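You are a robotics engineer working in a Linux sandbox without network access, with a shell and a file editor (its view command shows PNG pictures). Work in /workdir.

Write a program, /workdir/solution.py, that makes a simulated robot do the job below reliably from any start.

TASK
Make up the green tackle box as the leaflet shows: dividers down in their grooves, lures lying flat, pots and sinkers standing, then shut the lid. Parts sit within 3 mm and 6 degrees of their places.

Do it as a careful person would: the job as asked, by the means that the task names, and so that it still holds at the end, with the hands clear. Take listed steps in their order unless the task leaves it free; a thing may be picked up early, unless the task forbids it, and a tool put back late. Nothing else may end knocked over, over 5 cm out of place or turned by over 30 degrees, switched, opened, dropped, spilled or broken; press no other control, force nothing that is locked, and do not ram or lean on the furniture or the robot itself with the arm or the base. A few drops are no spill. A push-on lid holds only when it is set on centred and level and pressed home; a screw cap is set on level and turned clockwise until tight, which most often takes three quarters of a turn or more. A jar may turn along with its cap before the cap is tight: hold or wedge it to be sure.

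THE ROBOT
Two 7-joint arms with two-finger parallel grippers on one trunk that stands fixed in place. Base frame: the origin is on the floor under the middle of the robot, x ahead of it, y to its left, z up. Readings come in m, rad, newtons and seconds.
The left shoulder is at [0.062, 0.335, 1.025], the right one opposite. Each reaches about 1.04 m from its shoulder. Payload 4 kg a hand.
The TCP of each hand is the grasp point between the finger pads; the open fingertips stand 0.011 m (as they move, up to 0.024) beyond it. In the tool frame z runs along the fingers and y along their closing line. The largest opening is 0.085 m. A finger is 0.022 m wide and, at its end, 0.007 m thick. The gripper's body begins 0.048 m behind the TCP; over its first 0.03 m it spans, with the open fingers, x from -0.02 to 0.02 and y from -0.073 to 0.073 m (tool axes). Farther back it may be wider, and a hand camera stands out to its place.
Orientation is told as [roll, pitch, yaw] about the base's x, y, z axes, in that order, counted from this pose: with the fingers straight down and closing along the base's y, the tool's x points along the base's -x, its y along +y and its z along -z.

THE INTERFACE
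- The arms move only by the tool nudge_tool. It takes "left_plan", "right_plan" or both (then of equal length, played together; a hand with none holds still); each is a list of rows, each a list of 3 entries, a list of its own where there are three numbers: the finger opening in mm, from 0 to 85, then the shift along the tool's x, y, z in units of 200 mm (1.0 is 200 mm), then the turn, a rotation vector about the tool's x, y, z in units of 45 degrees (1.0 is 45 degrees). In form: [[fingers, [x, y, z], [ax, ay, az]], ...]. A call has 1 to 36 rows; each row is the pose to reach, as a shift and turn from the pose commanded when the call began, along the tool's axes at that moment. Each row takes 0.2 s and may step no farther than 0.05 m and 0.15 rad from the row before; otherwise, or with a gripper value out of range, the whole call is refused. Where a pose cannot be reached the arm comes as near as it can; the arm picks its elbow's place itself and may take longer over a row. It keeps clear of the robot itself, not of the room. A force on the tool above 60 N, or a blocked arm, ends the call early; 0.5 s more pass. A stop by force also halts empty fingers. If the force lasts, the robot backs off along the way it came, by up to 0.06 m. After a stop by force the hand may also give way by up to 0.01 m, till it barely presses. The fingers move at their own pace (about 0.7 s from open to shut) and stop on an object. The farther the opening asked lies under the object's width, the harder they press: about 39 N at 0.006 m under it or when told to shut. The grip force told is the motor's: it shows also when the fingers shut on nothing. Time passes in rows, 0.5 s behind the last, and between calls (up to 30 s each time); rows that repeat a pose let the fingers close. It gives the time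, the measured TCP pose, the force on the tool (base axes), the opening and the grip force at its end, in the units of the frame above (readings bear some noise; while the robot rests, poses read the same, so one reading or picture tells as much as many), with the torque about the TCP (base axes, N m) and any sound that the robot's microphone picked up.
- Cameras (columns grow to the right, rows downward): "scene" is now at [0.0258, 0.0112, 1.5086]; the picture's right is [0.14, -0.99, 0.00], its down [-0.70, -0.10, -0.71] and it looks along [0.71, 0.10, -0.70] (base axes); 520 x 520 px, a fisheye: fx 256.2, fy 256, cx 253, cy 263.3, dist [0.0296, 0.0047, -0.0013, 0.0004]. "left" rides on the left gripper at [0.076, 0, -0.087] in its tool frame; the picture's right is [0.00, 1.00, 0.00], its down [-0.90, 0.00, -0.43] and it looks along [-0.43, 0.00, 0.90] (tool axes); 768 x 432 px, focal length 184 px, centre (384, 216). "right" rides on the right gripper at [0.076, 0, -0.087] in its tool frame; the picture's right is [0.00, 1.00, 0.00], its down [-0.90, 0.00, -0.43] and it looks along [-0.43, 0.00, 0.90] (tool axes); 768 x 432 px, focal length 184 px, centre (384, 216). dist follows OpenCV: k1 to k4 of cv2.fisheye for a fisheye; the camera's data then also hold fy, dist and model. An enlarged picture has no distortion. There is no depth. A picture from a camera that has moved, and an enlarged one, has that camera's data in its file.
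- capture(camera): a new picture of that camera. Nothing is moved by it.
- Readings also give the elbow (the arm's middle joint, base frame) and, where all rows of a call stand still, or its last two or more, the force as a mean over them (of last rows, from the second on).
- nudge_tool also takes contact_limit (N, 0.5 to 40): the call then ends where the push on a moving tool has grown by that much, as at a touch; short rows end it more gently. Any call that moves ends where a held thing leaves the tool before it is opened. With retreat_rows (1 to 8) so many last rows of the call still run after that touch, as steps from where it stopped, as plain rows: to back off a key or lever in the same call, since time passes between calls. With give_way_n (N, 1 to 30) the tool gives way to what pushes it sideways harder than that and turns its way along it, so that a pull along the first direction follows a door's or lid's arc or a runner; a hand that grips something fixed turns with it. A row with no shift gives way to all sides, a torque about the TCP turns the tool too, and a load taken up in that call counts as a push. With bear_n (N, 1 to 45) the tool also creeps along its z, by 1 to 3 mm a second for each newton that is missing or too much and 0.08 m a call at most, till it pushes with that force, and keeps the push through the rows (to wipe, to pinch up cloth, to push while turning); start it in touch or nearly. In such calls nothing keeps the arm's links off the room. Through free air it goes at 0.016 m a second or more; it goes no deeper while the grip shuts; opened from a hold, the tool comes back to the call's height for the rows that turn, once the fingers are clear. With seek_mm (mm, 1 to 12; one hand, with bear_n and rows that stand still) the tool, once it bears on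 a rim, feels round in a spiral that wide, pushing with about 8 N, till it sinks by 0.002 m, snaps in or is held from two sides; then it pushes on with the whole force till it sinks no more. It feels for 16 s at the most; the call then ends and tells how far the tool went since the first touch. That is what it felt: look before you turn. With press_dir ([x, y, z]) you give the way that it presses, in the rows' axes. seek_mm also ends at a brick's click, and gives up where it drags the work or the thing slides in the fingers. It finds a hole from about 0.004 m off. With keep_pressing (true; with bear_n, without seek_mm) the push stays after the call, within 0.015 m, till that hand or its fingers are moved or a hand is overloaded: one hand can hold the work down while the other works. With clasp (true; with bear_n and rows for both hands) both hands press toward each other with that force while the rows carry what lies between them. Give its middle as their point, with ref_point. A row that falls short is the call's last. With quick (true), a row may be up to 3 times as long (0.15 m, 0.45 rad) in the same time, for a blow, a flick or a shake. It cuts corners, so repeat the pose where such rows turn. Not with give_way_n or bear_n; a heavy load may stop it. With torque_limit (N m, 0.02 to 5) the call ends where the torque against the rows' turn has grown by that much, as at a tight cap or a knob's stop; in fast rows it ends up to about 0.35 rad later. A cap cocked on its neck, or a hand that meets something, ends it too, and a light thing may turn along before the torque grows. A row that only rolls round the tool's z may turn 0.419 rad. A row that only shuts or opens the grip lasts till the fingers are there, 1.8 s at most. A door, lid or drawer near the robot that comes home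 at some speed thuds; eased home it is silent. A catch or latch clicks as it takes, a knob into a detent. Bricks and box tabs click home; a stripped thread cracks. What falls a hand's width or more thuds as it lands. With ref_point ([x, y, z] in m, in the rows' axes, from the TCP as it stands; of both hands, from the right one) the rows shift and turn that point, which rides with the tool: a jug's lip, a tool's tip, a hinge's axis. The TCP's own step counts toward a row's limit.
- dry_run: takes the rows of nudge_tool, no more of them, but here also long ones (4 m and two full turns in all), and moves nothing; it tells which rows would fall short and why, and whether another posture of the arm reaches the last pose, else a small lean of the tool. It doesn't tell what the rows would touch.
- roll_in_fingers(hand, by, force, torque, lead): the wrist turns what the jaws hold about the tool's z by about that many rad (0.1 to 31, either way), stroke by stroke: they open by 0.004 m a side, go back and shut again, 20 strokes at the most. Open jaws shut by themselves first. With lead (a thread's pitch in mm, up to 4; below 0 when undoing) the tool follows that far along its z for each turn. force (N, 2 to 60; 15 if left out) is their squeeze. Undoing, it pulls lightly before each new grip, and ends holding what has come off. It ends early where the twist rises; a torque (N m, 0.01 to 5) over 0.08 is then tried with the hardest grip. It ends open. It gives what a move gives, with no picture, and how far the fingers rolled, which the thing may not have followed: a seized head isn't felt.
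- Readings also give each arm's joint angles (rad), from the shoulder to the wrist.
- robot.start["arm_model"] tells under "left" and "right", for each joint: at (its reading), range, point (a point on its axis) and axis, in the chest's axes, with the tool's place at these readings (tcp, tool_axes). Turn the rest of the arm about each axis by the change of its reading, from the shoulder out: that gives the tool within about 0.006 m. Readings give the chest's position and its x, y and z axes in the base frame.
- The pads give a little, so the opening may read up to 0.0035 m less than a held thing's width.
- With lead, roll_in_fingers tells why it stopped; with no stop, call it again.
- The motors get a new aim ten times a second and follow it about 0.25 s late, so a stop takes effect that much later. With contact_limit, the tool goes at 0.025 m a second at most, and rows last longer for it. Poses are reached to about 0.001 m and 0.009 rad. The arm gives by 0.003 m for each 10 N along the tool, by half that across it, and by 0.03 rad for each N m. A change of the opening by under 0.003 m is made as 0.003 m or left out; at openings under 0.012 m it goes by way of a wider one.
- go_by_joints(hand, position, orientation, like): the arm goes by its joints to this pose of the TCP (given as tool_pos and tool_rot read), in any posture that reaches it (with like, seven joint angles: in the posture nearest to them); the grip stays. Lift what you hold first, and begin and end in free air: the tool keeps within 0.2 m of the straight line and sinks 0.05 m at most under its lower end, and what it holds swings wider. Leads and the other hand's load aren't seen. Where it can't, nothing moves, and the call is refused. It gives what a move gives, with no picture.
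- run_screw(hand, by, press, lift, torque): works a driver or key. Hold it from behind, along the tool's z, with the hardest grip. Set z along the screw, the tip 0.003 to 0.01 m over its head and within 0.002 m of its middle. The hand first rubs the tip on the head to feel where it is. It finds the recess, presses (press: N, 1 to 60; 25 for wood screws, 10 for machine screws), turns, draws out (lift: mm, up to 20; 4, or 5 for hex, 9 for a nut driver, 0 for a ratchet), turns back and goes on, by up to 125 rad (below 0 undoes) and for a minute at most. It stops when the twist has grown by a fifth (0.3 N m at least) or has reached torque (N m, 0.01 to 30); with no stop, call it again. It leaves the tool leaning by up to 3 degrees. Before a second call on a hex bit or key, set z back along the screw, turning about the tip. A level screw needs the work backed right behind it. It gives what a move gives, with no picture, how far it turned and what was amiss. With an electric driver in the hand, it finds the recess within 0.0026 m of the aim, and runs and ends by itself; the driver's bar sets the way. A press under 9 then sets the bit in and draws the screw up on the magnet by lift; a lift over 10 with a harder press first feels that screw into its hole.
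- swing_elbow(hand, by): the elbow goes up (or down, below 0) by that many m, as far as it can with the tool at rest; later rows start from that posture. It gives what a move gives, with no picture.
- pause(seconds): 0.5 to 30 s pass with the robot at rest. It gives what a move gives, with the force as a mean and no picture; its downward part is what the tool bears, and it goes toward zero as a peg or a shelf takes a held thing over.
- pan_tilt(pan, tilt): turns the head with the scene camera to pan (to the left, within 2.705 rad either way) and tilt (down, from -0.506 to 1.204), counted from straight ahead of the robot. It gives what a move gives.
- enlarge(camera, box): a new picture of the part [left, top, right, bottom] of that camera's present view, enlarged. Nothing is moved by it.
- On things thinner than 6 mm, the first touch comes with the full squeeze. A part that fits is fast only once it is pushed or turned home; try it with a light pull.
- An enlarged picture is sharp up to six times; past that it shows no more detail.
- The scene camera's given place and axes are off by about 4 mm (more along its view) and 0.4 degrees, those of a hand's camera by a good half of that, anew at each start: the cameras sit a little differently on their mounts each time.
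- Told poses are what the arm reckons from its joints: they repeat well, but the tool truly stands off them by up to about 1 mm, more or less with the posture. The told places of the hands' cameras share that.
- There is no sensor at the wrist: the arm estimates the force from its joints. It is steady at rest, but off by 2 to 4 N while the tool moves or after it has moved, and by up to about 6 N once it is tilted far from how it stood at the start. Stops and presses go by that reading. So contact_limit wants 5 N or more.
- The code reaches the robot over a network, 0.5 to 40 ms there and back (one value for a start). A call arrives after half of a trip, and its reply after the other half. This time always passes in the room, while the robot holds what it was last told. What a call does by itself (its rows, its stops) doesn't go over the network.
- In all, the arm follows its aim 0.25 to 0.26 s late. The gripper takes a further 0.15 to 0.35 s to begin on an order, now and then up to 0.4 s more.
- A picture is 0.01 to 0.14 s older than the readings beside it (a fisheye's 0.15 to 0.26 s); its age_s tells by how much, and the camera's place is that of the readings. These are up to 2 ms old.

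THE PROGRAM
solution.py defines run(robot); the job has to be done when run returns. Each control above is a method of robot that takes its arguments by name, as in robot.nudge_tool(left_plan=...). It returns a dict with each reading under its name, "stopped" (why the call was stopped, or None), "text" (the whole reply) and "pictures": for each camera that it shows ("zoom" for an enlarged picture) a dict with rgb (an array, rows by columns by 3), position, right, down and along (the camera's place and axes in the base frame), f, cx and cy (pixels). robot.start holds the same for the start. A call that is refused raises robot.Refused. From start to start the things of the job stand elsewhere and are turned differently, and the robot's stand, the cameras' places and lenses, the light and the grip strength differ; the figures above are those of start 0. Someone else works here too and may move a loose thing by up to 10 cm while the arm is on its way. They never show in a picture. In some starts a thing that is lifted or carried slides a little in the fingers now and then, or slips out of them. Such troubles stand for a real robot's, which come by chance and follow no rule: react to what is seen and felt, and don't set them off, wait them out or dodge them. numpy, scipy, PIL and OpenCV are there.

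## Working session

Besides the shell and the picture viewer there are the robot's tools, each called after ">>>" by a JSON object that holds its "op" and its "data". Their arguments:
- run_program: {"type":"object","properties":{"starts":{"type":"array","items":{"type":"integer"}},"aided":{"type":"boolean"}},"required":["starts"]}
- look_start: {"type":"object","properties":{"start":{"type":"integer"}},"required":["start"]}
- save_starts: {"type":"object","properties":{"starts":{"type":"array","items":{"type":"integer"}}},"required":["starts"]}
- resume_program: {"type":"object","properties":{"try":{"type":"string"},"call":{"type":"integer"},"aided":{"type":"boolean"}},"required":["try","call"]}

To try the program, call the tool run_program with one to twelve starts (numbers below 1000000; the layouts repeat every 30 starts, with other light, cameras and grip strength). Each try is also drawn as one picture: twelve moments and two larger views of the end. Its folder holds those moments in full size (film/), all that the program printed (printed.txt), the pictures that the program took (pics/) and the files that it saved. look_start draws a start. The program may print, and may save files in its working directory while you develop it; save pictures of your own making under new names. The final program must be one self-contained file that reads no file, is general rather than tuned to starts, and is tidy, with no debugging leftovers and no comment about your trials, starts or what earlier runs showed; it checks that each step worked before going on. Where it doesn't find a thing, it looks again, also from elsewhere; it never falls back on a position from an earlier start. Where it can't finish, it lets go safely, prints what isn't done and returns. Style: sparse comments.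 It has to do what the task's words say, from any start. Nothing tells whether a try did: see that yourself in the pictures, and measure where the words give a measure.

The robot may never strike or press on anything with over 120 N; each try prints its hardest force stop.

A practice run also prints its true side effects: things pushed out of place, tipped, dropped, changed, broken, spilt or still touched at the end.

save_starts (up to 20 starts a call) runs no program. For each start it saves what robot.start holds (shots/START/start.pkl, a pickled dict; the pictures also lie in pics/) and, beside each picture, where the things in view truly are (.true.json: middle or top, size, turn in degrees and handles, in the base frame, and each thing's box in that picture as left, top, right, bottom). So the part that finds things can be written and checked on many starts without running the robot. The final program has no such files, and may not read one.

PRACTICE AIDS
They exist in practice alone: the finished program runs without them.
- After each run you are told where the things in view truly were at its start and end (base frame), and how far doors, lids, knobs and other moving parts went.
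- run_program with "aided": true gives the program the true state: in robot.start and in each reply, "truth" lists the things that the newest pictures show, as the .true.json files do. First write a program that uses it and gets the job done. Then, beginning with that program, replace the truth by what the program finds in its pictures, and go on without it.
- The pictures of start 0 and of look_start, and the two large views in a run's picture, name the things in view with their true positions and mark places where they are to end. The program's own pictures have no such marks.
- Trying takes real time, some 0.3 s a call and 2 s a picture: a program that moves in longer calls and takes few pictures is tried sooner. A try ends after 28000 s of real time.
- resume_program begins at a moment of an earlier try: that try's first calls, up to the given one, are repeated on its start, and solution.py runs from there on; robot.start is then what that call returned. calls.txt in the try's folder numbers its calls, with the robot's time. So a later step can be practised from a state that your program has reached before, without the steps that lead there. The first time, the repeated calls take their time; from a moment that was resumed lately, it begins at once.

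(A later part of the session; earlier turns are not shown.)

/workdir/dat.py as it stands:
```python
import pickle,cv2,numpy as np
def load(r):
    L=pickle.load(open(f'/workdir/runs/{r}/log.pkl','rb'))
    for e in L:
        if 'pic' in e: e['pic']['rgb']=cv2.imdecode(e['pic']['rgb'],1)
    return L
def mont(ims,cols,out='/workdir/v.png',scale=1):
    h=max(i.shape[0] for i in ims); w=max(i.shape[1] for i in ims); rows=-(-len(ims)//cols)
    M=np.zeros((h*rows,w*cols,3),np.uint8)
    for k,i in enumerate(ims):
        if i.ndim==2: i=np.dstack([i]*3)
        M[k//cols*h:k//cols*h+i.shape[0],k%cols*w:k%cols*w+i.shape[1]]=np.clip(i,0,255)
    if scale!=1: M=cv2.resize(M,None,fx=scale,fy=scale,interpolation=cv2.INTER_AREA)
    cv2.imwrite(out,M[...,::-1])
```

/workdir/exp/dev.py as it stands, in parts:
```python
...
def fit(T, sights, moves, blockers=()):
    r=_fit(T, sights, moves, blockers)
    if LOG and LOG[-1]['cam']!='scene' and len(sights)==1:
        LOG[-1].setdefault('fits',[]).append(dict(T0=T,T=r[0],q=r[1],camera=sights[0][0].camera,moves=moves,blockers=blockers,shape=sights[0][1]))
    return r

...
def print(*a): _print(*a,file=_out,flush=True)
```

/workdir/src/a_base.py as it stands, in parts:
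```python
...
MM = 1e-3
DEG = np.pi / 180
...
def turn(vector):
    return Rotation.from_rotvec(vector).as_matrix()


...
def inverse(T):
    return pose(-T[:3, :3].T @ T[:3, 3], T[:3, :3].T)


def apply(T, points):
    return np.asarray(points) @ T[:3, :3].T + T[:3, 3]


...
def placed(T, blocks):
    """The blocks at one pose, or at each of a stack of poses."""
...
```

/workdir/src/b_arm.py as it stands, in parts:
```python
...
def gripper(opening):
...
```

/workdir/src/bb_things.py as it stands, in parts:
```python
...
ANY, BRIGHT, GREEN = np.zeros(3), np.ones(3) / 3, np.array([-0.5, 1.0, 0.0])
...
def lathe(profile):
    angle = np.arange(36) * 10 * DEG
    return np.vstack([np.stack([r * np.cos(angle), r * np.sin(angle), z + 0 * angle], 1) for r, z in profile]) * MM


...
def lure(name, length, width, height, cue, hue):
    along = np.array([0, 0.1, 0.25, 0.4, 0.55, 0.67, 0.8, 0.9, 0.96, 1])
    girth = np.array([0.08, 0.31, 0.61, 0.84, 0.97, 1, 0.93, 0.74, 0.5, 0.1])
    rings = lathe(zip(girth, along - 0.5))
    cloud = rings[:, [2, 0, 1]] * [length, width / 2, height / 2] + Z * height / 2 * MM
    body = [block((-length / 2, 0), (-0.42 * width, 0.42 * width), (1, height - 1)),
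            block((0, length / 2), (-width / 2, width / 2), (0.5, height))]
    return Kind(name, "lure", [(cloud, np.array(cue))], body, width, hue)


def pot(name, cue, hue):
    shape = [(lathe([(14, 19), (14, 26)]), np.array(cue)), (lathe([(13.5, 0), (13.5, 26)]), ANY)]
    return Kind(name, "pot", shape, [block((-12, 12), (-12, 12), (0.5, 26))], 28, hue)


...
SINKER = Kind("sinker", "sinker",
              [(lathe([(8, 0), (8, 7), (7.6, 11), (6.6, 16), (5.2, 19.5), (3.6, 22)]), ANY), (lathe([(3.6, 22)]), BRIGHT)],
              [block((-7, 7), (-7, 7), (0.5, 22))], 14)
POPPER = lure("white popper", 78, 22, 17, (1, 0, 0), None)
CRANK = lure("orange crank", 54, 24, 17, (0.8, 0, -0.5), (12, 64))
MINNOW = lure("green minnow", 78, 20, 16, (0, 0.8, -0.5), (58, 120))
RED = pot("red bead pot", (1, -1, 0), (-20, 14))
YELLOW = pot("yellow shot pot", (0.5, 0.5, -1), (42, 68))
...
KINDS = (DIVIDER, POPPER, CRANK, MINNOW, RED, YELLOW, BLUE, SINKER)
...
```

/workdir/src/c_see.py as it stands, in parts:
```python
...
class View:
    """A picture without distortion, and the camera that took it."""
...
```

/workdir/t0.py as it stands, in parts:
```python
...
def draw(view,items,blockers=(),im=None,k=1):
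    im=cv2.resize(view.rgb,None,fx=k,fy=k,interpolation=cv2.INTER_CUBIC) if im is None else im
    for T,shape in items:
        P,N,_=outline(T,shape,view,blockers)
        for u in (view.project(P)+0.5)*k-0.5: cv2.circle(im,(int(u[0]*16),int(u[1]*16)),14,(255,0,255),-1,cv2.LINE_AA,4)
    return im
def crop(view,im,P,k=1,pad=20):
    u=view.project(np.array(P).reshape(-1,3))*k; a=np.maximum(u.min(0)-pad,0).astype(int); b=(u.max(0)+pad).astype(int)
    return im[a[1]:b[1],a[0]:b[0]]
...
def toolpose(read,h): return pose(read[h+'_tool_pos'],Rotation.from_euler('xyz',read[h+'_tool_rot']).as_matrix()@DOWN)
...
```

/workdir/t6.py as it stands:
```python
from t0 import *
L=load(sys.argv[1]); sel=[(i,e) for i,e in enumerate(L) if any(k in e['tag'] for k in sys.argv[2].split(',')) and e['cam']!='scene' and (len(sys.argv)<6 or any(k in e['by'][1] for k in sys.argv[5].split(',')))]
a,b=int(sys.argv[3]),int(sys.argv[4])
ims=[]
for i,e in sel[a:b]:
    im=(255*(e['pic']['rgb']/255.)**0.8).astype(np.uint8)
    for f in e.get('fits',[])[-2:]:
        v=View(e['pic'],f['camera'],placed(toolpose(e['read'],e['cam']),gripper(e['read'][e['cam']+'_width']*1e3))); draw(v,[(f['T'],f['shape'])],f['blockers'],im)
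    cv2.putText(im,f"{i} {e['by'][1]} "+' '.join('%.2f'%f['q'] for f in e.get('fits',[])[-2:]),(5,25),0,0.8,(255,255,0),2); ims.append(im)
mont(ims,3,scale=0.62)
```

View /workdir/v.png

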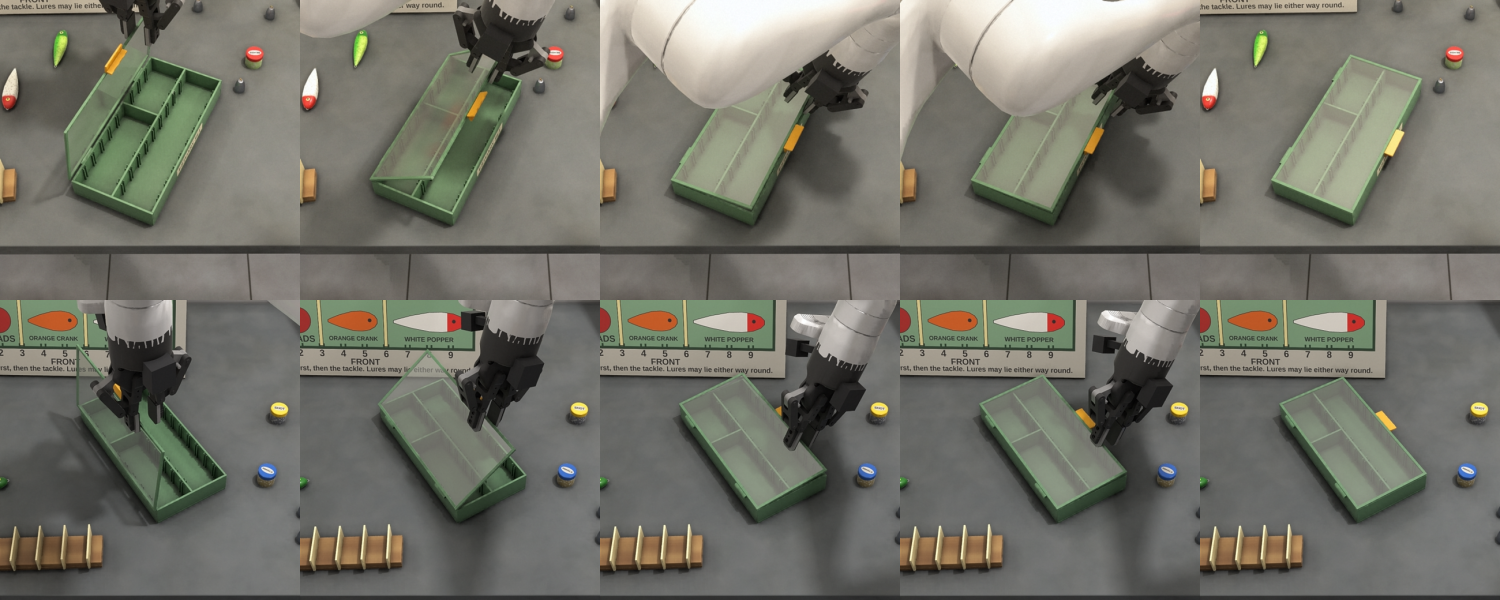

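```bash
cd /workdir
for s in 13 18 48; do echo == $s; grep -v "^   box\|^   see \|^   open" runs/019_start$s/log.txt | sed 's/: the force on the tool changed.*got//; s/stopped in row/ST/' | cut -c1-110 | awk '/^[0-9T]/{printf "\n"} {printf "%s ", $0}' | sed 's/  */ /g' | cut -c1-290; done
```

```text
== 13

0 divider left 0 0.4 box grip 2.4 31.6 held [-0.3 0.1 0.6] [-0. -0.6 0. ] 0.79 held [ 2.3 0.1 -1.9] [-0. 1.3 -0. ] 0.75 down [ 0.3 -0.1 -0.3] None [0.1, 0.6, 1.6] 2.4 seen [ 0.1 -0.6 0. ] 
1 divider left 0 0.4 box grip 2.4 32.2 held [-1.4 -0.3 1.8] [-0. -1. 0.] 0.93 held [ 1.8 -0.1 -1.4] [0. 0.9 0. ] 0.74 down [-0.4 -0.4 0.1] None [0.2, 0.1, 1.2] 2.4 seen [-0.4 -0.6 0. ] 
2 divider left 0 0.9 box grip 2.4 32.3 held [-0.1 0. 0. ] [-0. -0.2 -0. ] 0.59 held [-1.8 0.6 1.7] [ 0. -1.6 0. ] 0.76 down [-0.5 0.2 -0.8] None [0.7, 0.6, 1.2] 2.4 seen [-1.5 -0.5 0. ] 
3 divider left 0 0.7 box grip 2.4 32.2 held [-1. 0.1 1.2] [-0. 1. 0.] 0.92 held [-0.5 0. 0.6] [-0. 1.7 0. ] 0.69 [129 151s] ST 5 (left hand) down [0.5 0.3 0.1] ST 5 (left hand) [0.6, -2.0, 3.8] 2.4 seen [ 0. -0.1 0. ] 
4 divider left 12 1.1 box grip 2.4 32.0 held [-0. -0.1 1. ] [-0. -0.7 -0. ] 0.88 held [ 0.1 -0.1 0.9] [ 0. -0.4 -0. ] 0.86 down [-0.1 0. 0.1] None [-0.1, -0.2, 2.6] 2.4 seen [-0.1 -0.7 0. ] 
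5 divider left 25 2.0 box grip 2.4 32.6 held [ 0.5 0.7 -0.4] [ 0. 1.1 -0. ] 0.81 held [ 1.6 0.8 -2.7] [ 0. -2.3 0. ] 0.73 down [ 0.5 0.6 -0. ] None [0.3, 0.2, 3.1] 2.4 seen [0.2 1.6 0. ] 
6 yellow shot pot right 0 1.8 box grip 27.6 17.3 held [-1.2 -0.5 2.2] [-0. -0.8 0. ] 0.71 held [-1. -0.6 1.3] [-0. -1.1 -0. ] 0.72 down [-0.2 0.7 -0.1] None [1.4, 0.7, 0.2] 27.599999999999998 seen [0.7 0.4 0. ] 
7 blue swivel pot right 0 1.8 box grip 28.0 18.3 held [-1.6 -0.1 2.1] [ 0. -0.9 -0. ] 0.74 held [-1.5 -0.1 1.9] [ 0. -0.9 -0. ] 0.73 down [ 0.3 -0. 0.1] None [-0.5, 0.4, 0.6] 28.0 seen [-0. -0.1 0. ] 
8 red bead pot right 0 1.4 box grip 27.6 18.5 held [-1.8 0.4 2.4] [ 0. -0.8 0. ] 0.77 held [-1.6 0.3 2.1] [ 0. -0.8 -0. ] 0.78 down [-0.3 -0.3 0.1] None [-0.5, 0.8, -0.4] 27.599999999999998 seen [0.4 0.6 0. ] 
9 sinker right 45 3.8 box grip 14.0 22.1 held [ 5.2 0.3 -5.4] [ 0. 0.5 -0. ] 0.64 held [ 2.4 0.3 -0.8] [-0. 3. 0.] 0.62 down [-0.2 0.5 -0.9] None [3.5, -3.4, -0.8] 14.0 seen [ 0.6 -0.7 0. ] 
10 sinker right 45 3.7 box grip 14.0 22.4 held [ 3.4 0.5 -3.7] [-0. -1.2 0. ] 0.62 held [ 1.9 0.3 -2.2] [-0. -1.8 0. ] 0.58 down [ 0.2 0.5 -0.2] None [1.4, -3.4, -0.2] 14.0 seen [ 0.7 -0.9 0. ] 
11 sinker right 45 4.0 box grip 14.0 24.7 held [ 3.2 0. -4.8] [-0. -0.8 0. ] 0.61 held [ 4.4 0.4 -6.1] [-0. 0.3 0. ] 0.72 down [-0.7 0.2 -0.3] None [0.5, 3.3, -0.3] 14.0 seen [0.1 0.8 0. ] 
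12 orange crank left 0 1.0 box grip 23.7 17.1 held [ 1.1 0.3 -1.2] [ 0. -4.4 0. ] 0.75 held [ 1. 0.3 -1. ] [-0. -4.6 0. ] 0.69 down [-0.4 -0.4 -0.2] None [0.6, 0.8, 0.5] 23.7 seen [ 0.8 -0.7 0. ] 
13 white popper left 0 1.0 box grip 21.6 17.0 held [-0.4 -0.3 -1. ] [ 0. -4. -0.] 0.73 held [-0.7 -0.3 -1.4] [-0. -5.5 0. ] 0.64 down [-0.1 0.4 -0.1] None [0.8, 0.7, 1.5] 21.6 seen [0. 0.2 0. ] 
TROUBLE 14 IndexError('list index out of range') [array([ 0.56 , -0.014, 0.843]), array([ 0.4 , -0.328, 1.1 END divid -0,-1,z19,t0 | divid -0,-1,z19,t0 | divid -0,-1,z19,t0 | divid -0,-1,z19,t0 | divid -1,-1,z19,t0 | d 
== 18

0 divider left 0 0.6 box grip 2.3 30.7 held [ 0.7 0.3 -0.4] [-0. 0.5 -0. ] 0.8 held [ 4.2 0.1 -3.7] [-0. 3.1 -0. ] 0.82 down [ 0.8 -0. 0.6] None [0.5, 0.7, 3.7] 2.3 seen [0.5 0.3 0. ] 
1 divider left 0 0.6 box grip 2.3 31.2 held [-0.3 0.1 0.6] [-0. -0. -0.] 0.76 held [ 0.4 -0.2 -0.1] [-0. 0.5 -0. ] 0.78 down [-0.1 -0.1 0.9] None [1.6, -0.4, 4.0] 2.3 seen [ 0. -0.2 0. ] 
2 divider left 0 1.2 box grip 2.3 31.5 held [ 0.8 0.2 -0.7] [-0. 0.9 0. ] 0.82 [84 116s] stopped (left hand): the held thing left the tool; the commanded pose is now the measured one 
TROUBLE 2 Trouble('stopped (left hand): the held thing left the tool; the commanded pose i [array([0.464, 0.24 
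3 divider left 0 0.7 box grip 2.3 31.2 held [ 0.5 -0.2 -0.8] [ 0. 4.8 -0. ] 0.77 held [ 2.7 -0.2 2.3] [-0. 4.8 -0. ] 0.85 down [-0. 0.4 0.6] None [-0.6, -0.3, 2.1] 2.3 seen [-0.2 -0.2 0. ] 
4 divider left 0 0.4 box grip 2.3 30.7 held [-3. 0.6 2.6] [ 0. -1.4 0. ] 0.88 held [-3.1 0.6 2.7] [-0. -1.7 0. ] 0.89 down [-0.5 -1.1 0.6] None [0.3, -0.4, 3.5] 2.3 seen [0.4 0. 0. ] 
5 divider left 0 0.4 box grip 2.3 31.4 held [ 1.3 0.1 -0.7] [-0. 1.1 0. ] 0.82 held [-1.8 0. 2.1] [ 0. -1.3 0. ] 0.0 down [-0.5 -0.2 0.3] None [-0.1, -0.7, 3.1] 2.3 seen [0.5 0.1 0. ] 
6 yellow shot pot right 0 2.0 box grip 27.4 17.5 held [-1.7 0.2 2. ] [-0. -1. -0.] 0.78 held [-1.6 0.3 1.5] [-0. -1.3 0. ] 0.81 down [0.3 0.4 0. ] None [-0.2, -1.6, 2.0] 27.7 seen [1.1 0.6 0. ] 
7 blue swivel pot right 0 1.9 box grip 27.7 17.4 held [-1.9 -0.3 2.1] [ 0. -1.2 -0. ] 0.77 held [-1.7 -0.3 1.6] [ 0. -1.4 0. ] 0.79 down [-1.2 0.4 -0.2] None [0.6, 0.1, 1.7] 27.7 seen [-0.6 1.3 0. ] 
8 red bead pot right 0 1.8 box grip 27.7 17.1 held [-1.6 -0.2 1.9] [ 0. -1.2 -0. ] 0.78 [235 259s] stopped (right hand): the held thing left the tool; the commanded pose is now the measured one 
TROUBLE 8 Trouble('stopped (right hand): the held thing left the tool; the commanded pose [array([0.4 , 0.33 
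9 sinker right 45 3.8 box grip 14.4 30.7 held [ 4.4 0.1 -6. ] [ 0. 0.2 -0. ] 0.69 
TROUBLE 9 Trouble('it found no way there; nothing moved') [array([0.401, 0.328, 1.176]), array([0.423, 0.021, 
10 sinker right 45 4.1 box 
TROUBLE 10 Trouble('it found no way there; nothing moved') [array([0.401, 0.328, 1.176]), array([0.423, 0.021, 
11 sinker left 45 3.9 box 
TROUBLE 11 Trouble('not there') [array([ 0.307, -0.079, 0.802]), array([ 0.401, -0.329, 1.175])] 
TROUBLE 12 TypeError('cannot unpack non-iterable NoneType object') [array([ 0.307, -0.079, 0.872]), array([ 0 
TROUBLE 13 TypeError('cannot unpack non-iterable NoneType object') [array([ 0.307, -0.079, 0.872]), array([ 0 
14 green minnow right 0 1.1 box 
TROUBLE 14 Trouble('not there') [array([0.4 , 0.329, 1.176]), array([0.35 , 0.004, 0.838])] END divid -0,1,z19,t0 | divid -0,0,z19,t0 | divid -0,-1,z19,t0 | divid -245,-21,z1,t90 | divid 0,0,z19,t0 | di 
== 48

0 divider left 0 0.6 box grip 2.6 19.8 held [-2.2 -0.4 1.8] [ 0. -1.2 0. ] 0.76 held [ 0.3 -0.3 -0.5] [-0. 0.7 -0. ] 0.72 down [ 0.2 -0.4 -0. ] None [-0.7, 0.1, 1.2] 2.5999999999999996 seen [ 0.5 -0. 0. ] 
1 divider left 0 0.6 box grip 2.6 19.8 held [ 0.6 0.3 -0.8] [0. 0.8 0. ] 0.78 held [-2.2 0.3 1.8] [-0. -1.1 0. ] 0.82 down [ 0.1 -0.4 0.1] None [0.5, -0.9, 2.2] 2.5999999999999996 seen [-0. -0.1 0. ] 
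2 divider left 0 1.2 box grip 2.6 19.6 held [ 0.4 0.6 -0.2] [-0. 0.4 -0. ] 0.78 [97 132s] heard: thud | stopped (left hand): the held thing left the tool; the commanded pose is now the me 
TROUBLE 2 Trouble('stopped (left hand): the held thing left the tool; the commanded pose i [array([0.573, 0.01 
3 divider left 0 0.7 box grip 2.6 19.1 held [ 1. -0.3 -1.3] [-0. 1.1 -0. ] 0.79 held [ 1.7 -0.3 -1.9] [-0. 1.6 0. ] 0.75 down [-0.3 0.2 -0.3] None [0.6, -1.3, 1.0] 2.5999999999999996 seen [ 0.3 -0.5 0. ] 
4 divider left 0 0.4 box grip 2.6 19.7 held [ 2.1 1. -1.9] [-0. 5.2 -0. ] 0.73 held [ 0.4 0.9 -0. ] [ 0. 0.2 -0. ] 0.77 [150 183s] ST 2 (left hand) down [ 1.2 -0. 31.4] ST 2 (left hand) [1.1, -1.7, 1.0] 2.5999999999999996 seen [-0.6 1.2 0. ] 
5 divider left 0 0.5 box grip 2.6 19.4 held [-0.1 -0. 0.2] [-0. 0.2 0. ] 0.77 held [ 1.4 -0. -1.3] [-0. 1.2 -0. ] 0.73 down [0. 0. 0.] None [-0.8, 0.5, 1.1] 2.5999999999999996 seen [-0. -0.2 0. ] 
6 yellow shot pot right 0 2.0 box grip 27.5 18.8 held [-1.7 -0.6 1.9] [ 0. -1.4 0. ] 0.8 held [-1.7 -0.6 1.6] [ 0. -1.8 0. ] 0.79 down [0.7 0.3 0.3] None [1.5, -1.0, 2.9] 27.5 seen [ 2.1 -0.5 0. ] 
7 blue swivel pot right 0 1.9 box grip 28.2 18.0 held [-2. 0.3 2. ] [-0. -1.6 -0. ] 0.78 held [-1.9 0.3 1.7] [ 0. -1.8 0. ] 0.79 down [-0.2 0.3 0.6] None [0.8, -0.9, 3.8] 28.2 seen [0.9 0.7 0. ] 
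8 red bead pot right 0 1.8 box grip 27.5 18.3 held [-1.3 0.1 1.9] [-0. -1.5 0. ] 0.81 held [-1.3 0.1 1.9] [-0. -1.5 0. ] 0.79 [269 300s] ST 5 (right hand) down [ 0. -0.5 4.6] ST 5 (right hand) [1.4, -0.6, 2.4] 27.5 seen [-0.5 -0.1 0. ] 
9 sinker right 45 3.9 box grip 14.1 24.7 held [ 3.5 0. -4.8] [-0. -0.7 0. ] 0.61 held [ 1.2 0.2 -2.3] [ 0. -1.9 0. ] 0.67 down [ 0.2 0. -0.3] None [0.6, 3.4, 3.5] 14.1 seen [-0.1 0. 0. ] 
10 sinker left 45 3.8 box grip 14.1 25.2 held [ 1.6 0.4 -2.3] [ 0. -1.7 -0. ] 0.63 held [ 1.4 0.4 -1.8] [-0. -1.4 0. ] 0.6 down [ 0.4 0.1 -0.3] None [-1.3, -3.0, 2.0] 14.1 seen [0.4 0.2 0. ] 
11 sinker right 45 4.0 box grip 14.1 24.6 held [ 3.1 0.1 -4.4] [-0. -0.5 0. ] 0.65 
TROUBLE 11 Trouble('it found no way there; nothing moved') [array([0.4 , 0.329, 1.175]), array([0.446, 0.007, 
TROUBLE 12 TypeError('cannot unpack non-iterable NoneType object') [array([0.4 , 0.329, 1.175]), array([0.446 
TROUBLE 13 TypeError('cannot unpack non-iterable NoneType object') [array([0.4 , 0.329, 1.175]), array([0.446 
14 green minnow left 0 1.1 box grip 19.8 18.5 held [ 2.2 0.3 -2.1] [-0. -1.4 0. ] 0.6 held [ 1.9 0.2 -1.8] [-0. -2.4 0. ] 0.58 down [-0.1 0.5 0.4] None [-0.2, 0.2, 1.6] 19.5 seen [-0.2 0.2 0. ] END divid 0,0,z19,t0 | divid -2,1,z33,t50 | divid -0,-1,z19,t0 | divid 9,16,z27,t66 | divid 0,-1
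```

```bash
cd /workdir; python t6.py 019_start18 divider 0 12 see_held 2>&1 | tail -3; sed -i "s/e\['by'\]\[1\]/e['by'][1]/" t6.py; python - <<'E'
from dat import *
L=load('019_start18'); print([ (i,e['by'][:2]) for i,e in enumerate(L[10:18])])
E
```

```text
  File "/workdir/dat.py", line 8, in mont
    h=max(i.shape[0] for i in ims); w=max(i.shape[1] for i in ims); rows=-(-len(ims)//cols)
ValueError: max() iterable argument is empty
[(0, ['survey', 'run']), (1, ['see_thing', 'take']), (2, ['see_thing', 'take']), (3, ['see_held', 'take']), (4, ['see_box', 'put']), (5, ['see_held', 'put']), (6, ['see_box', 'put']), (7, ['see_thing', 'pack'])]
```

View /workdir/v.png

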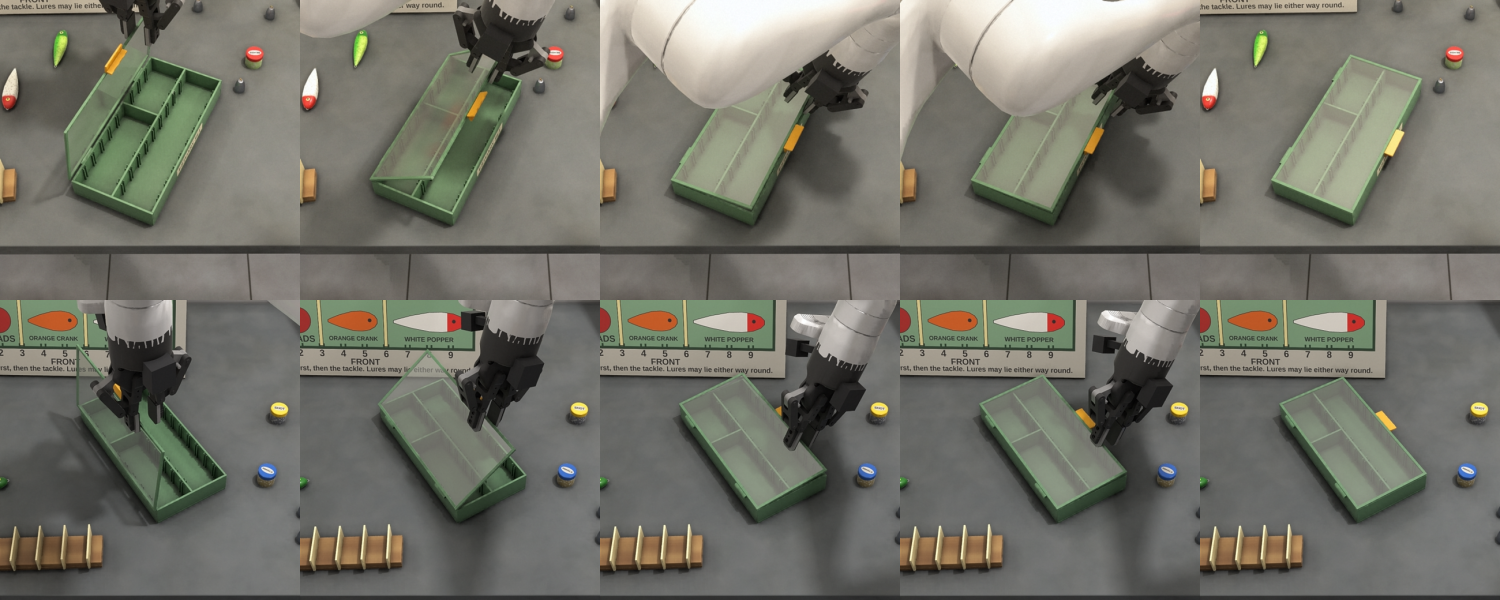

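```bash
cd /workdir; sed -i "s/e\['by'\]\[1\]/e['by'][0]/g" t6.py; python - <<'E'
from t0 import *
L=load('019_start18'); sel=[e for e in L if e['by'][0]=='see_held']
L2=load('019_start48'); s2=[e for e in L2 if e['by'][0]=='see_held']
ims=[]
for e in sel[5:11]+[sel[11],sel[12]]+s2[17:19]+s2[-2:]:
    im=(255*(e['pic']['rgb']/255.)**0.8).astype(np.uint8); f=e['fits'][0]
    v=View(e['pic'],f['camera'],placed(toolpose(e['read'],e['cam']),gripper(e['read'][e['cam']+'_width']*1e3))); draw(v,[(f['T0'],f['shape'])],f['blockers'],im)
    ims.append(im[:,234:534])
mont(ims,6,scale=0.85)
E
```

```text
(no output)
```

View /workdir/v.png

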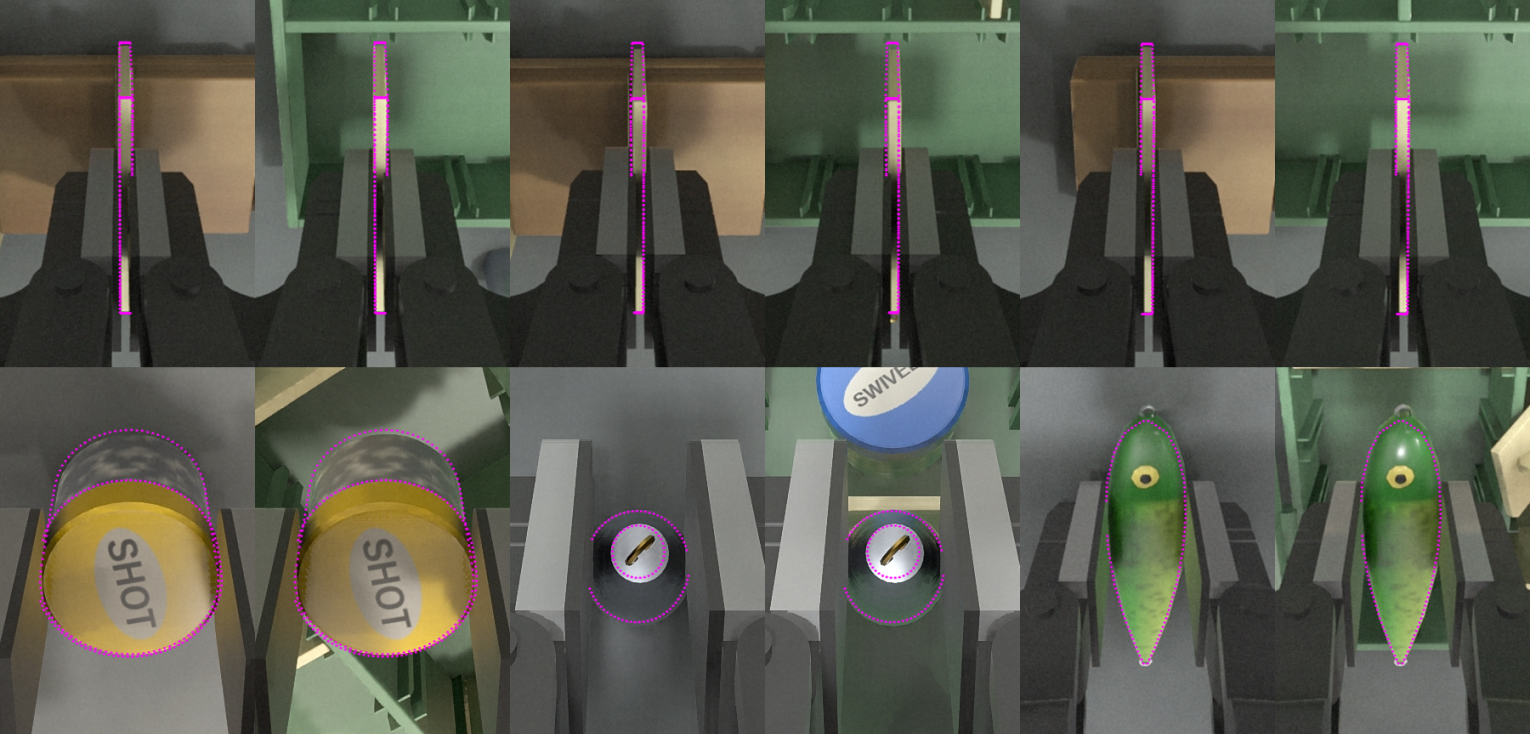

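```bash
cd /workdir; grep -h END runs/01[5-9]*/log.txt | cut -c1-420; python - <<'E'
from t0 import *
ims=[]
for r in ('019_start13','019_start48','016_start14'):
  L=load(r)
  for e in L:
    if e['by'][0]=='see_thing' and e['by'][1]=='take' and 'fits' in e and any(k in e['tag'] for k in ('crank','popper','minnow','sinker','blue')):
        f=e['fits'][0]; kind=[k for k in KINDS if k.name==e['tag']][0]
        tr=[t for t in e['truth'] if kind.name in t['name']]
        if not tr: continue
        t=min(tr,key=lambda t:np.linalg.norm(t['centre']-f['T'][:3,3]))
        close=np.linalg.norm(f['camera'][:3,3]-f['T'][:3,3])<0.175
        if kind.form=='lure': print(r[4:],kind.name,close,(apply(inverse(f['T']),t['centre'])/MM).round(1),t['size'],round(f['q'],2))
        if close and r!='016_start14' and kind.name not in [n for n,_ in ims]:
            v=View(e['pic'],f['camera'],placed(toolpose(e['read'],e['cam']),gripper(e['read'][e['cam']+'_width']*1e3)))
            ims.append((kind.name,crop(v,draw(v,[(f['T'],f['shape'])],f['blockers'],k=2),apply(f['T'],kind.cloud),2,30)))
mont([i for _,i in ims],5)
E
```

```text
END divid -0,-1,z19,t0 | divid -0,-1,z19,t0 | divid -0,-1,z19,t0 | divid -0,-1,z19,t0 | divid -1,-1,z19,t0 | divid -0,-0,z19,t0 | minno 170,187,z8,t3,y22 | poppe -1,-1,z12,t3,y0 | crank 1,-1,z12,t3,y0 | shot 1,0,z17,t0 | swive 0,-1,z17,t0 | bead 1,0,z17,t0 | sinke -0,0,z17,t0 | sinke 0,-1,z17,t0 | sinke 1,-0,z17,t0
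END divid -0,1,z19,t0 | divid -0,0,z19,t0 | divid -0,-1,z19,t0 | divid -245,-21,z1,t90 | divid 0,0,z19,t0 | divid 0,-0,z19,t0 | minno 0,-127,z7,t25,y27 | poppe -565,98,z8,t3,y53 | crank -450,-165,z8,t3,y-82 | shot 0,1,z17,t0 | swive -1,1,z17,t0 | bead 340,-38,z13,t0 | sinke 130,-149,z8,t90 | sinke 7,-159,z13,t0 | sinke 60,24,z13,t0
END divid 0,0,z19,t0 | divid -2,1,z33,t50 | divid -0,-1,z19,t0 | divid 9,16,z27,t66 | divid 0,-1,z19,t0 | divid 1,-1,z19,t0 | minno 1,-0,z12,t3,y0 | poppe -565,98,z8,t3,y53 | crank -450,-166,z8,t3,y-82 | shot 1,-0,z17,t0 | swive 1,-0,z17,t0 | bead -0,-0,z17,t0 | sinke 187,-133,z411,t41 | sinke 1,-0,z17,t0 | sinke 1,-1,z17,t0
start13 orange crank False [ 1.7 -1.4  8. ] [0.054, 0.024, 0.017] 0.76
start13 orange crank True [ 1.9 -1.5  8. ] [0.054, 0.024, 0.017] 0.69
start13 white popper False [ 0.6 -0.1  8. ] [0.078, 0.022, 0.017] 0.81
start13 white popper True [ 0.7 -0.2  8. ] [0.078, 0.022, 0.017] 0.72
start48 green minnow False [ 1.3 -0.3  8. ] [0.078, 0.02, 0.016] 0.77
start48 green minnow True [ 1.5 -0.5  8. ] [0.078, 0.02, 0.016] 0.72
```

View /workdir/v.png

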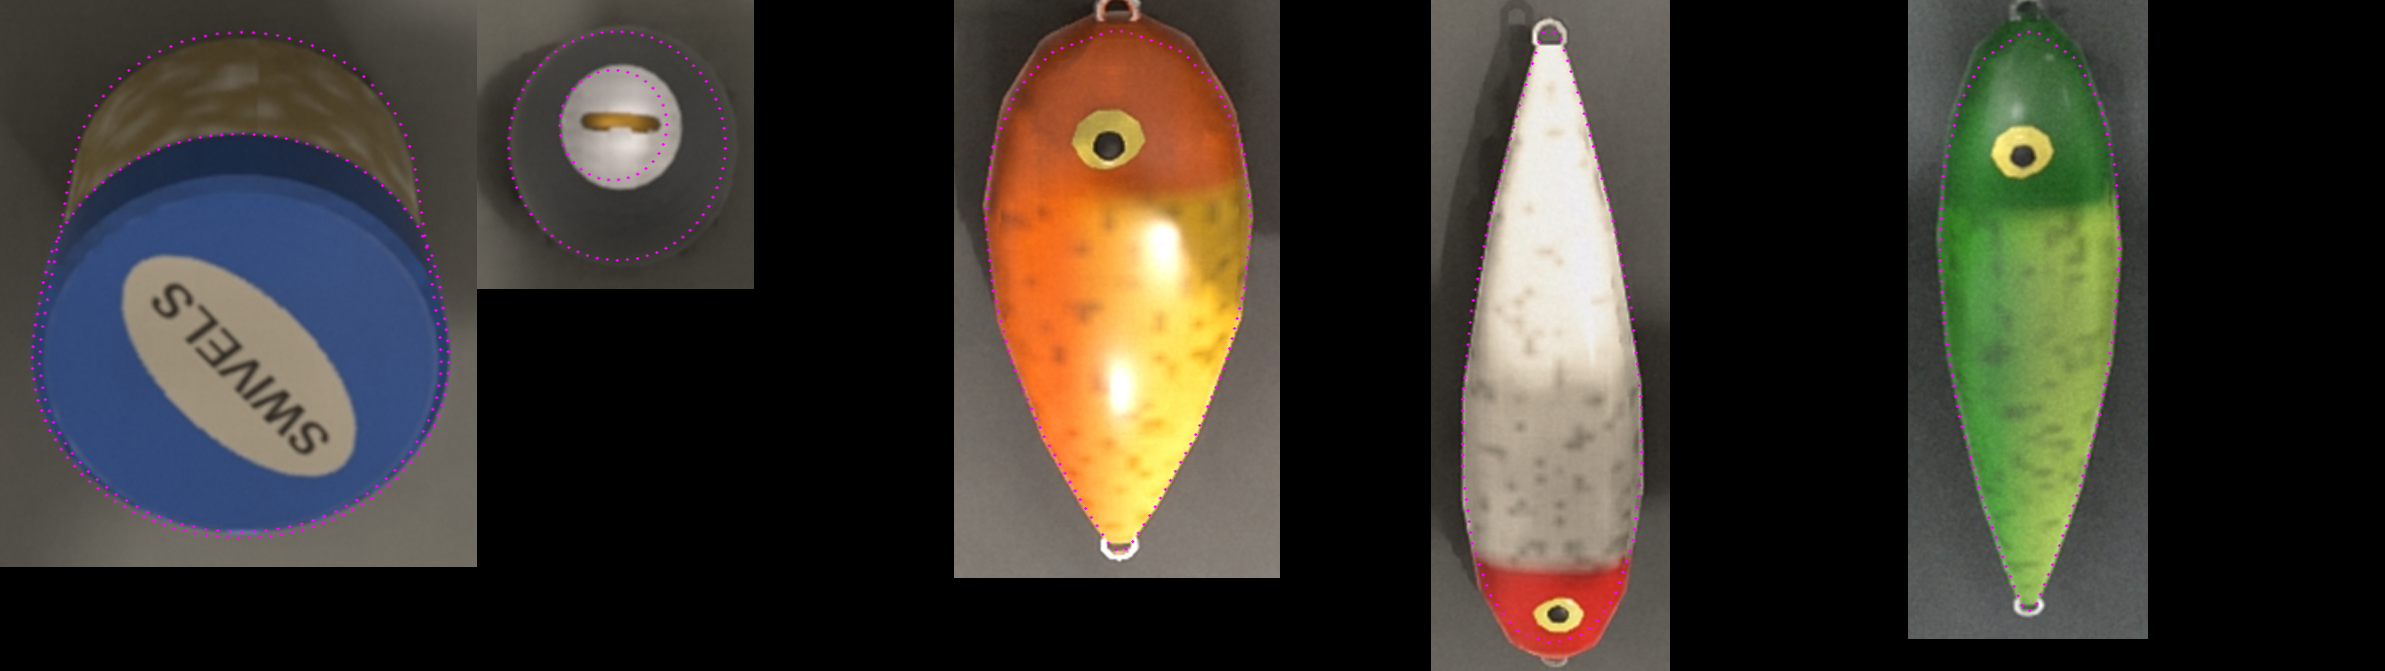

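```bash
cd /workdir; python - <<'E'
import re
s=open('src/bb_things.py').read()
s=s.replace("""    along = np.array([0, 0.1, 0.25, 0.4, 0.55, 0.67, 0.8, 0.9, 0.96, 1])
    girth = np.array([0.08, 0.31, 0.61, 0.84, 0.97, 1, 0.93, 0.74, 0.5, 0.1])
    rings = lathe(zip(girth, along - 0.5))
    cloud = rings[:, [2, 0, 1]] * [length, width / 2, height / 2] + Z * height / 2 * MM
""","""    rings = lathe([(0.1, -0.5), (0.6, -0.27), (0.92, -0.04), (1, 0.17), (0.88, 0.34), (0.56, 0.46), (0.14, 0.5)])
    cloud = rings[:, [2, 0, 1]] * [length, width / 2, height / 2] @ turn(Y * 2.5 * DEG) + Z * (height / 2 - 0.4) * MM
""")
s=s.replace("shape = [(lathe([(14, 19), (14, 26)]), np.array(cue)), (lathe([(13.5, 0), (13.5, 26)]), ANY)]","shape = [(lathe([(14, 19), (14, 25), (13.3, 26)]), np.array(cue)), (lathe([(12.6, 0), (13, 1), (13.2, 19), (14, 25)]), ANY)]")
s=s.replace("(5.2, 19.5), (3.6, 22)]), ANY), (lathe([(3.6, 22)]), BRIGHT)]","(5.4, 19.5), (4.1, 22)]), ANY), (lathe([(4.1, 22)]), BRIGHT)]")
open('src/bb_things.py','w').write(s)
E
cat > t9.py <<'E'
from t0 import *
ims=[]; res={}
for r in ('019_start13','019_start48','019_start18','016_start14'):
  L=load(r)
  for e in L:
    if e['by'][0]=='see_thing' and e['by'][1]=='take' and 'fits' in e and e['tag']!='divider':
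        f=e['fits'][0]; kind=[k for k in KINDS if k.name==e['tag']][0]
        tr=[t for t in e['truth'] if kind.name in t['name']]
        if not tr or f['q']<0.4: continue
        t=min(tr,key=lambda t:np.linalg.norm(t['centre']-f['T'][:3,3]))
        v=View(e['pic'],f['camera'],placed(toolpose(e['read'],e['cam']),gripper(e['read'][e['cam']+'_width']*1e3)))
        T,q=fit(f['T0'],[(v,kind.shape)],f['moves'],f['blockers'])
        close=np.linalg.norm(f['camera'][:3,3]-f['T'][:3,3])<0.175
        res.setdefault(kind.name,[]).append([*(apply(inverse(T),t['centre'])/MM)[:2],f['q'],q])
        if close and r!='016_start14' and kind.name not in [n for n,_ in ims] and kind not in (RED,YELLOW):
            ims.append((kind.name,crop(v,draw(v,[(T,kind.shape)],f['blockers'],k=2),apply(f['T'],kind.cloud),2,30)))
for k,v in res.items(): print(k,len(v),np.mean(v,0).round(2),np.std(v,0)[:2].round(2))
mont([i for _,i in ims],5,scale=0.6)
E
python t9.py
```

```text
yellow shot pot 6 [-0.54 -0.01  0.71  0.82] [0.84 0.14]
blue swivel pot 6 [-0.24  0.23  0.71  0.81] [0.72 0.46]
red bead pot 6 [-0.08  0.14  0.76  0.83] [0.72 0.37]
sinker 15 [-0.01  0.6   0.51  0.66] [0.56 0.74]
orange crank 2 [ 2.32 -1.38  0.72  0.71] [0.12 0.02]
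white popper 2 [-0.49 -0.13  0.77  0.89] [0.26 0.05]
green minnow 2 [ 2.01 -0.42  0.74  0.71] [0.51 0.07]
```

View /workdir/v.png

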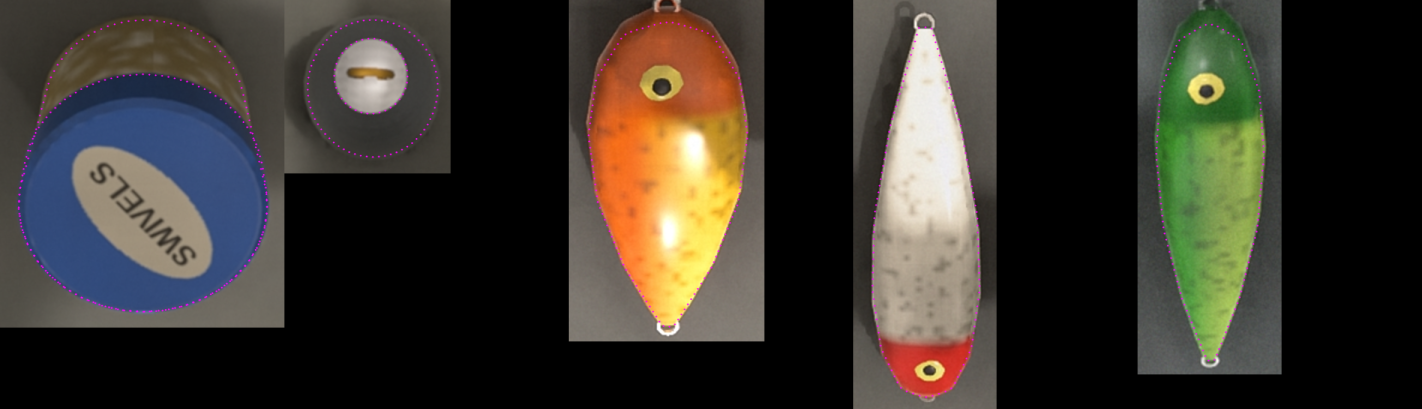

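```bash
cd /workdir; cat > t10.py <<'E'
from t0 import *
D={}
for r in ('019_start13','019_start48','016_start14','015_start9'):
  L=load(r)
  for e in L:
    if e['by'][0]=='see_thing' and 'fits' in e and e['tag'] in (CRANK.name,POPPER.name,MINNOW.name) and e['fits'][0]['q']>0.4:
        f=e['fits'][0]; tr=[t for t in e['truth'] if e['tag'] in t['name']]
        v=View(e['pic'],f['camera'],placed(toolpose(e['read'],e['cam']),gripper(e['read'][e['cam']+'_width']*1e3)))
        if tr and tr[0]['tilt']<6: D.setdefault(e['tag'],[]).append((v,f,tr[0]))
def cloud(l,w,h,tilt):
    rings = lathe([(0.1, -0.5), (0.6, -0.27), (0.92, -0.04), (1, 0.17), (0.88, 0.34), (0.56, 0.46), (0.14, 0.5)])
    return rings[:, [2, 0, 1]] * [l, w / 2, h / 2] @ turn(Y * tilt * DEG) + Z * (h / 2 - 0.2) * MM
for kind,(l,w,h) in ((CRANK,(54,24,17)),(MINNOW,(78,20,16)),(POPPER,(78,22,17))):
    print(kind.name,len(D[kind.name]),[round(float(apply(inverse(f['T']),f['camera'][:3,3])[0]*1e3)) for v,f,t in D[kind.name]])
    for cue in (kind.shape[0][1],ANY):
      for tilt in (-3,0,3):
        row=[]
        for dl in (0,1.5,3):
            R=[fit(f['T'],[(v,[(cloud(l+dl,w,h,tilt),cue)])],np.array(f['moves'])/np.abs(f['moves']).max(0).clip(1e-9)*[.004,.004,1,1,1,.05],f['blockers']) for v,f,t in D[kind.name]]
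            row.append('%.2f %s'%(np.mean([q for T,q in R]),np.round([apply(inverse(T),t['centre'])[0]/MM for (T,q),(v,f,t) in zip(R,D[kind.name])],1)))
        print(' ',cue.any(),tilt,' | '.join(row))
E
python t10.py
```

```text
orange crank 3 [84, 74, 74]
  True -3 0.81 [1.2 0.9 0.6] | 0.76 [1.5 1.2 0.1] | 0.67 [ 2.1  1.8 -0.4]
  True 0 0.77 [1.5 1.5 0.6] | 0.80 [1.5 1.2 0.8] | 0.75 [1.8 1.6 0.1]
  True 3 0.72 [2.1 2.3 1.3] | 0.78 [1.6 1.4 0.8] | 0.79 [1.7 1.5 1.2]
  False -3 0.85 [1.4 1.3 0.8] | 0.83 [1.3 1.3 0.8] | 0.73 [0.8 1.9 0.1]
  False 0 0.82 [1.3 1.6 0.5] | 0.85 [1.5 1.6 0.8] | 0.81 [1.6 1.6 1.1]
  False 3 0.76 [2.2 2.2 1. ] | 0.82 [1.6 1.8 0.7] | 0.85 [1.7 1.8 1.1]
green minnow 3 [84, 84, 84]
  True -3 0.77 [ 0.7  0.6 -0.4] | 0.76 [ 1.   0.9 -0.1] | 0.71 [ 1.6  1.5 -1.1]
  True 0 0.74 [ 0.7  1.5 -0.3] | 0.77 [ 1.   0.8 -0.1] | 0.77 [1.3 1.3 0.3]
  True 3 0.69 [1.4 2.3 0.3] | 0.73 [1.1 2.  0.3] | 0.76 [1.2 1.6 0.2]
  False -3 0.82 [0.8 0.8 0.3] | 0.80 [1.2 1.3 0.7] | 0.74 [ 1.8  0.5 -1. ]
  False 0 0.81 [0.7 2.2 0.6] | 0.81 [1.  1.4 0.9] | 0.80 [1.5 1.5 0.6]
  False 3 0.78 [ 2.3  2.7 -0.6] | 0.80 [ 1.2  2.6 -0.1] | 0.80 [1.4 2.2 0.8]
white popper 3 [-68, -62, -63]
  True -3 0.76 [ 0.1  0.5 -2.1] | 0.82 [-0.8 -0.2 -1.4] | 0.84 [-0.7 -0.8 -1.3]
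  True 0 0.83 [-0.4 -0.4 -1.1] | 0.89 [-0.3 -1.  -0.9] | 0.88 [-0.2 -0.8 -1.1]
  True 3 0.90 [-0.  -0.5 -0.6] | 0.88 [ 0.3 -0.4 -0.7] | 0.86 [ 0.2 -0.4 -1. ]
  False -3 0.81 [-0.1  0.5 -0.7] | 0.85 [-0.4 -1.2 -0.9] | 0.88 [-0.1 -1.1 -1.2]
  False 0 0.88 [-0.1 -0.8 -0.6] | 0.89 [ 0.3 -0.5 -0.9] | 0.88 [ 0.2 -0.5 -0.9]
  False 3 0.90 [ 0.6 -0.  -0.6] | 0.88 [ 0.3 -0.1 -0.5] | 0.82 [-0.3 -0.8 -1. ]
```

```bash
cd /workdir; python - <<'E'
from t0 import *
import json,collections
s=open('src/bb_things.py').read()
s=s.replace("cloud = rings[:, [2, 0, 1]] * [length, width / 2, height / 2] @ turn(Y * 2.5 * DEG) + Z * (height / 2 - 0.4) * MM","cloud = rings[:, [2, 0, 1]] * [length + 1.5, width / 2, height / 2] + Z * (height / 2 - 0.2) * MM")
open('src/bb_things.py','w').write(s)
C=collections.Counter()
for f in glob.glob('shots/*/pics/*scene.true.json'):
    d=json.load(open(f)); d=d if isinstance(d,list) else d.get('things',d)
    for t in d:
        if 'lure' in t['name']: C[t['name'],t['tilt'],t['centre'][2]]+=1
print(C)
for r in ('019_start18','016_start14','015_start9'):
    L=load(r); last=None
    for i,e in enumerate(L):
        for t in e['truth'] or []:
            if 'lure' in t['name'] and t['tilt']>4 and (t['name'],t['tilt'])!=last: print(r,i,e['tag'],e['by'][:2],{k:v for k,v in t.items() if k!='box'}); last=(t['name'],t['tilt'])
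L=load('019_start18')
print([(i,t['centre'],t['tilt']) for i,e in enumerate(L) for t in e['truth'] or [] if 'minnow' in t['name']][::4])
E
```

```text
Counter({('green minnow lure', 3, 0.748): 30, ('white popper lure', 3, 0.748): 30, ('orange crank lure', 3, 0.748): 30})
019_start18 71 green minnow ['see_thing', 'take'] {'name': 'green minnow lure', 'centre': [0.424, 0.031, 0.747], 'size': [0.078, 0.02, 0.016], 'yaw': -67.0, 'tilt': 27, 'foot_top_z': [0.733, 0.761]}
019_start18 72 green minnow ['run', '<module>'] {'name': 'green minnow lure', 'centre': [0.424, 0.031, 0.747], 'size': [0.078, 0.02, 0.016], 'yaw': -67.0, 'tilt': 25, 'foot_top_z': [0.734, 0.761]}
016_start14 82 red bead pot ['see_thing', 'pack'] {'name': 'green minnow lure', 'centre': [0.564, 0.156, 0.751], 'size': [0.078, 0.02, 0.016], 'yaw': 92.0, 'tilt': 25, 'foot_top_z': [0.738, 0.765]}
[(0, [0.349, 0.009, 0.748], 3), (4, [0.349, 0.009, 0.748], 3), (8, [0.349, 0.009, 0.748], 3), (12, [0.349, 0.009, 0.748], 3), (16, [0.349, 0.009, 0.748], 3), (20, [0.349, 0.009, 0.748], 3), (24, [0.349, 0.009, 0.748], 3), (28, [0.349, 0.009, 0.748], 3), (32, [0.349, 0.009, 0.748], 3), (36, [0.349, 0.009, 0.748], 3), (40, [0.349, 0.009, 0.748], 3), (44, [0.349, 0.009, 0.748], 3), (48, [0.349, 0.009, 0.748], 3), (52, [0.349, 0.009, 0.748], 3), (56, [0.349, 0.009, 0.748], 3), (60, [0.349, 0.009, 0.748], 3), (64, [0.349, 0.009, 0.748], 3), (68, [0.349, 0.009, 0.748], 3), (72, [0.424, 0.031, 0.747], 25)]
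```

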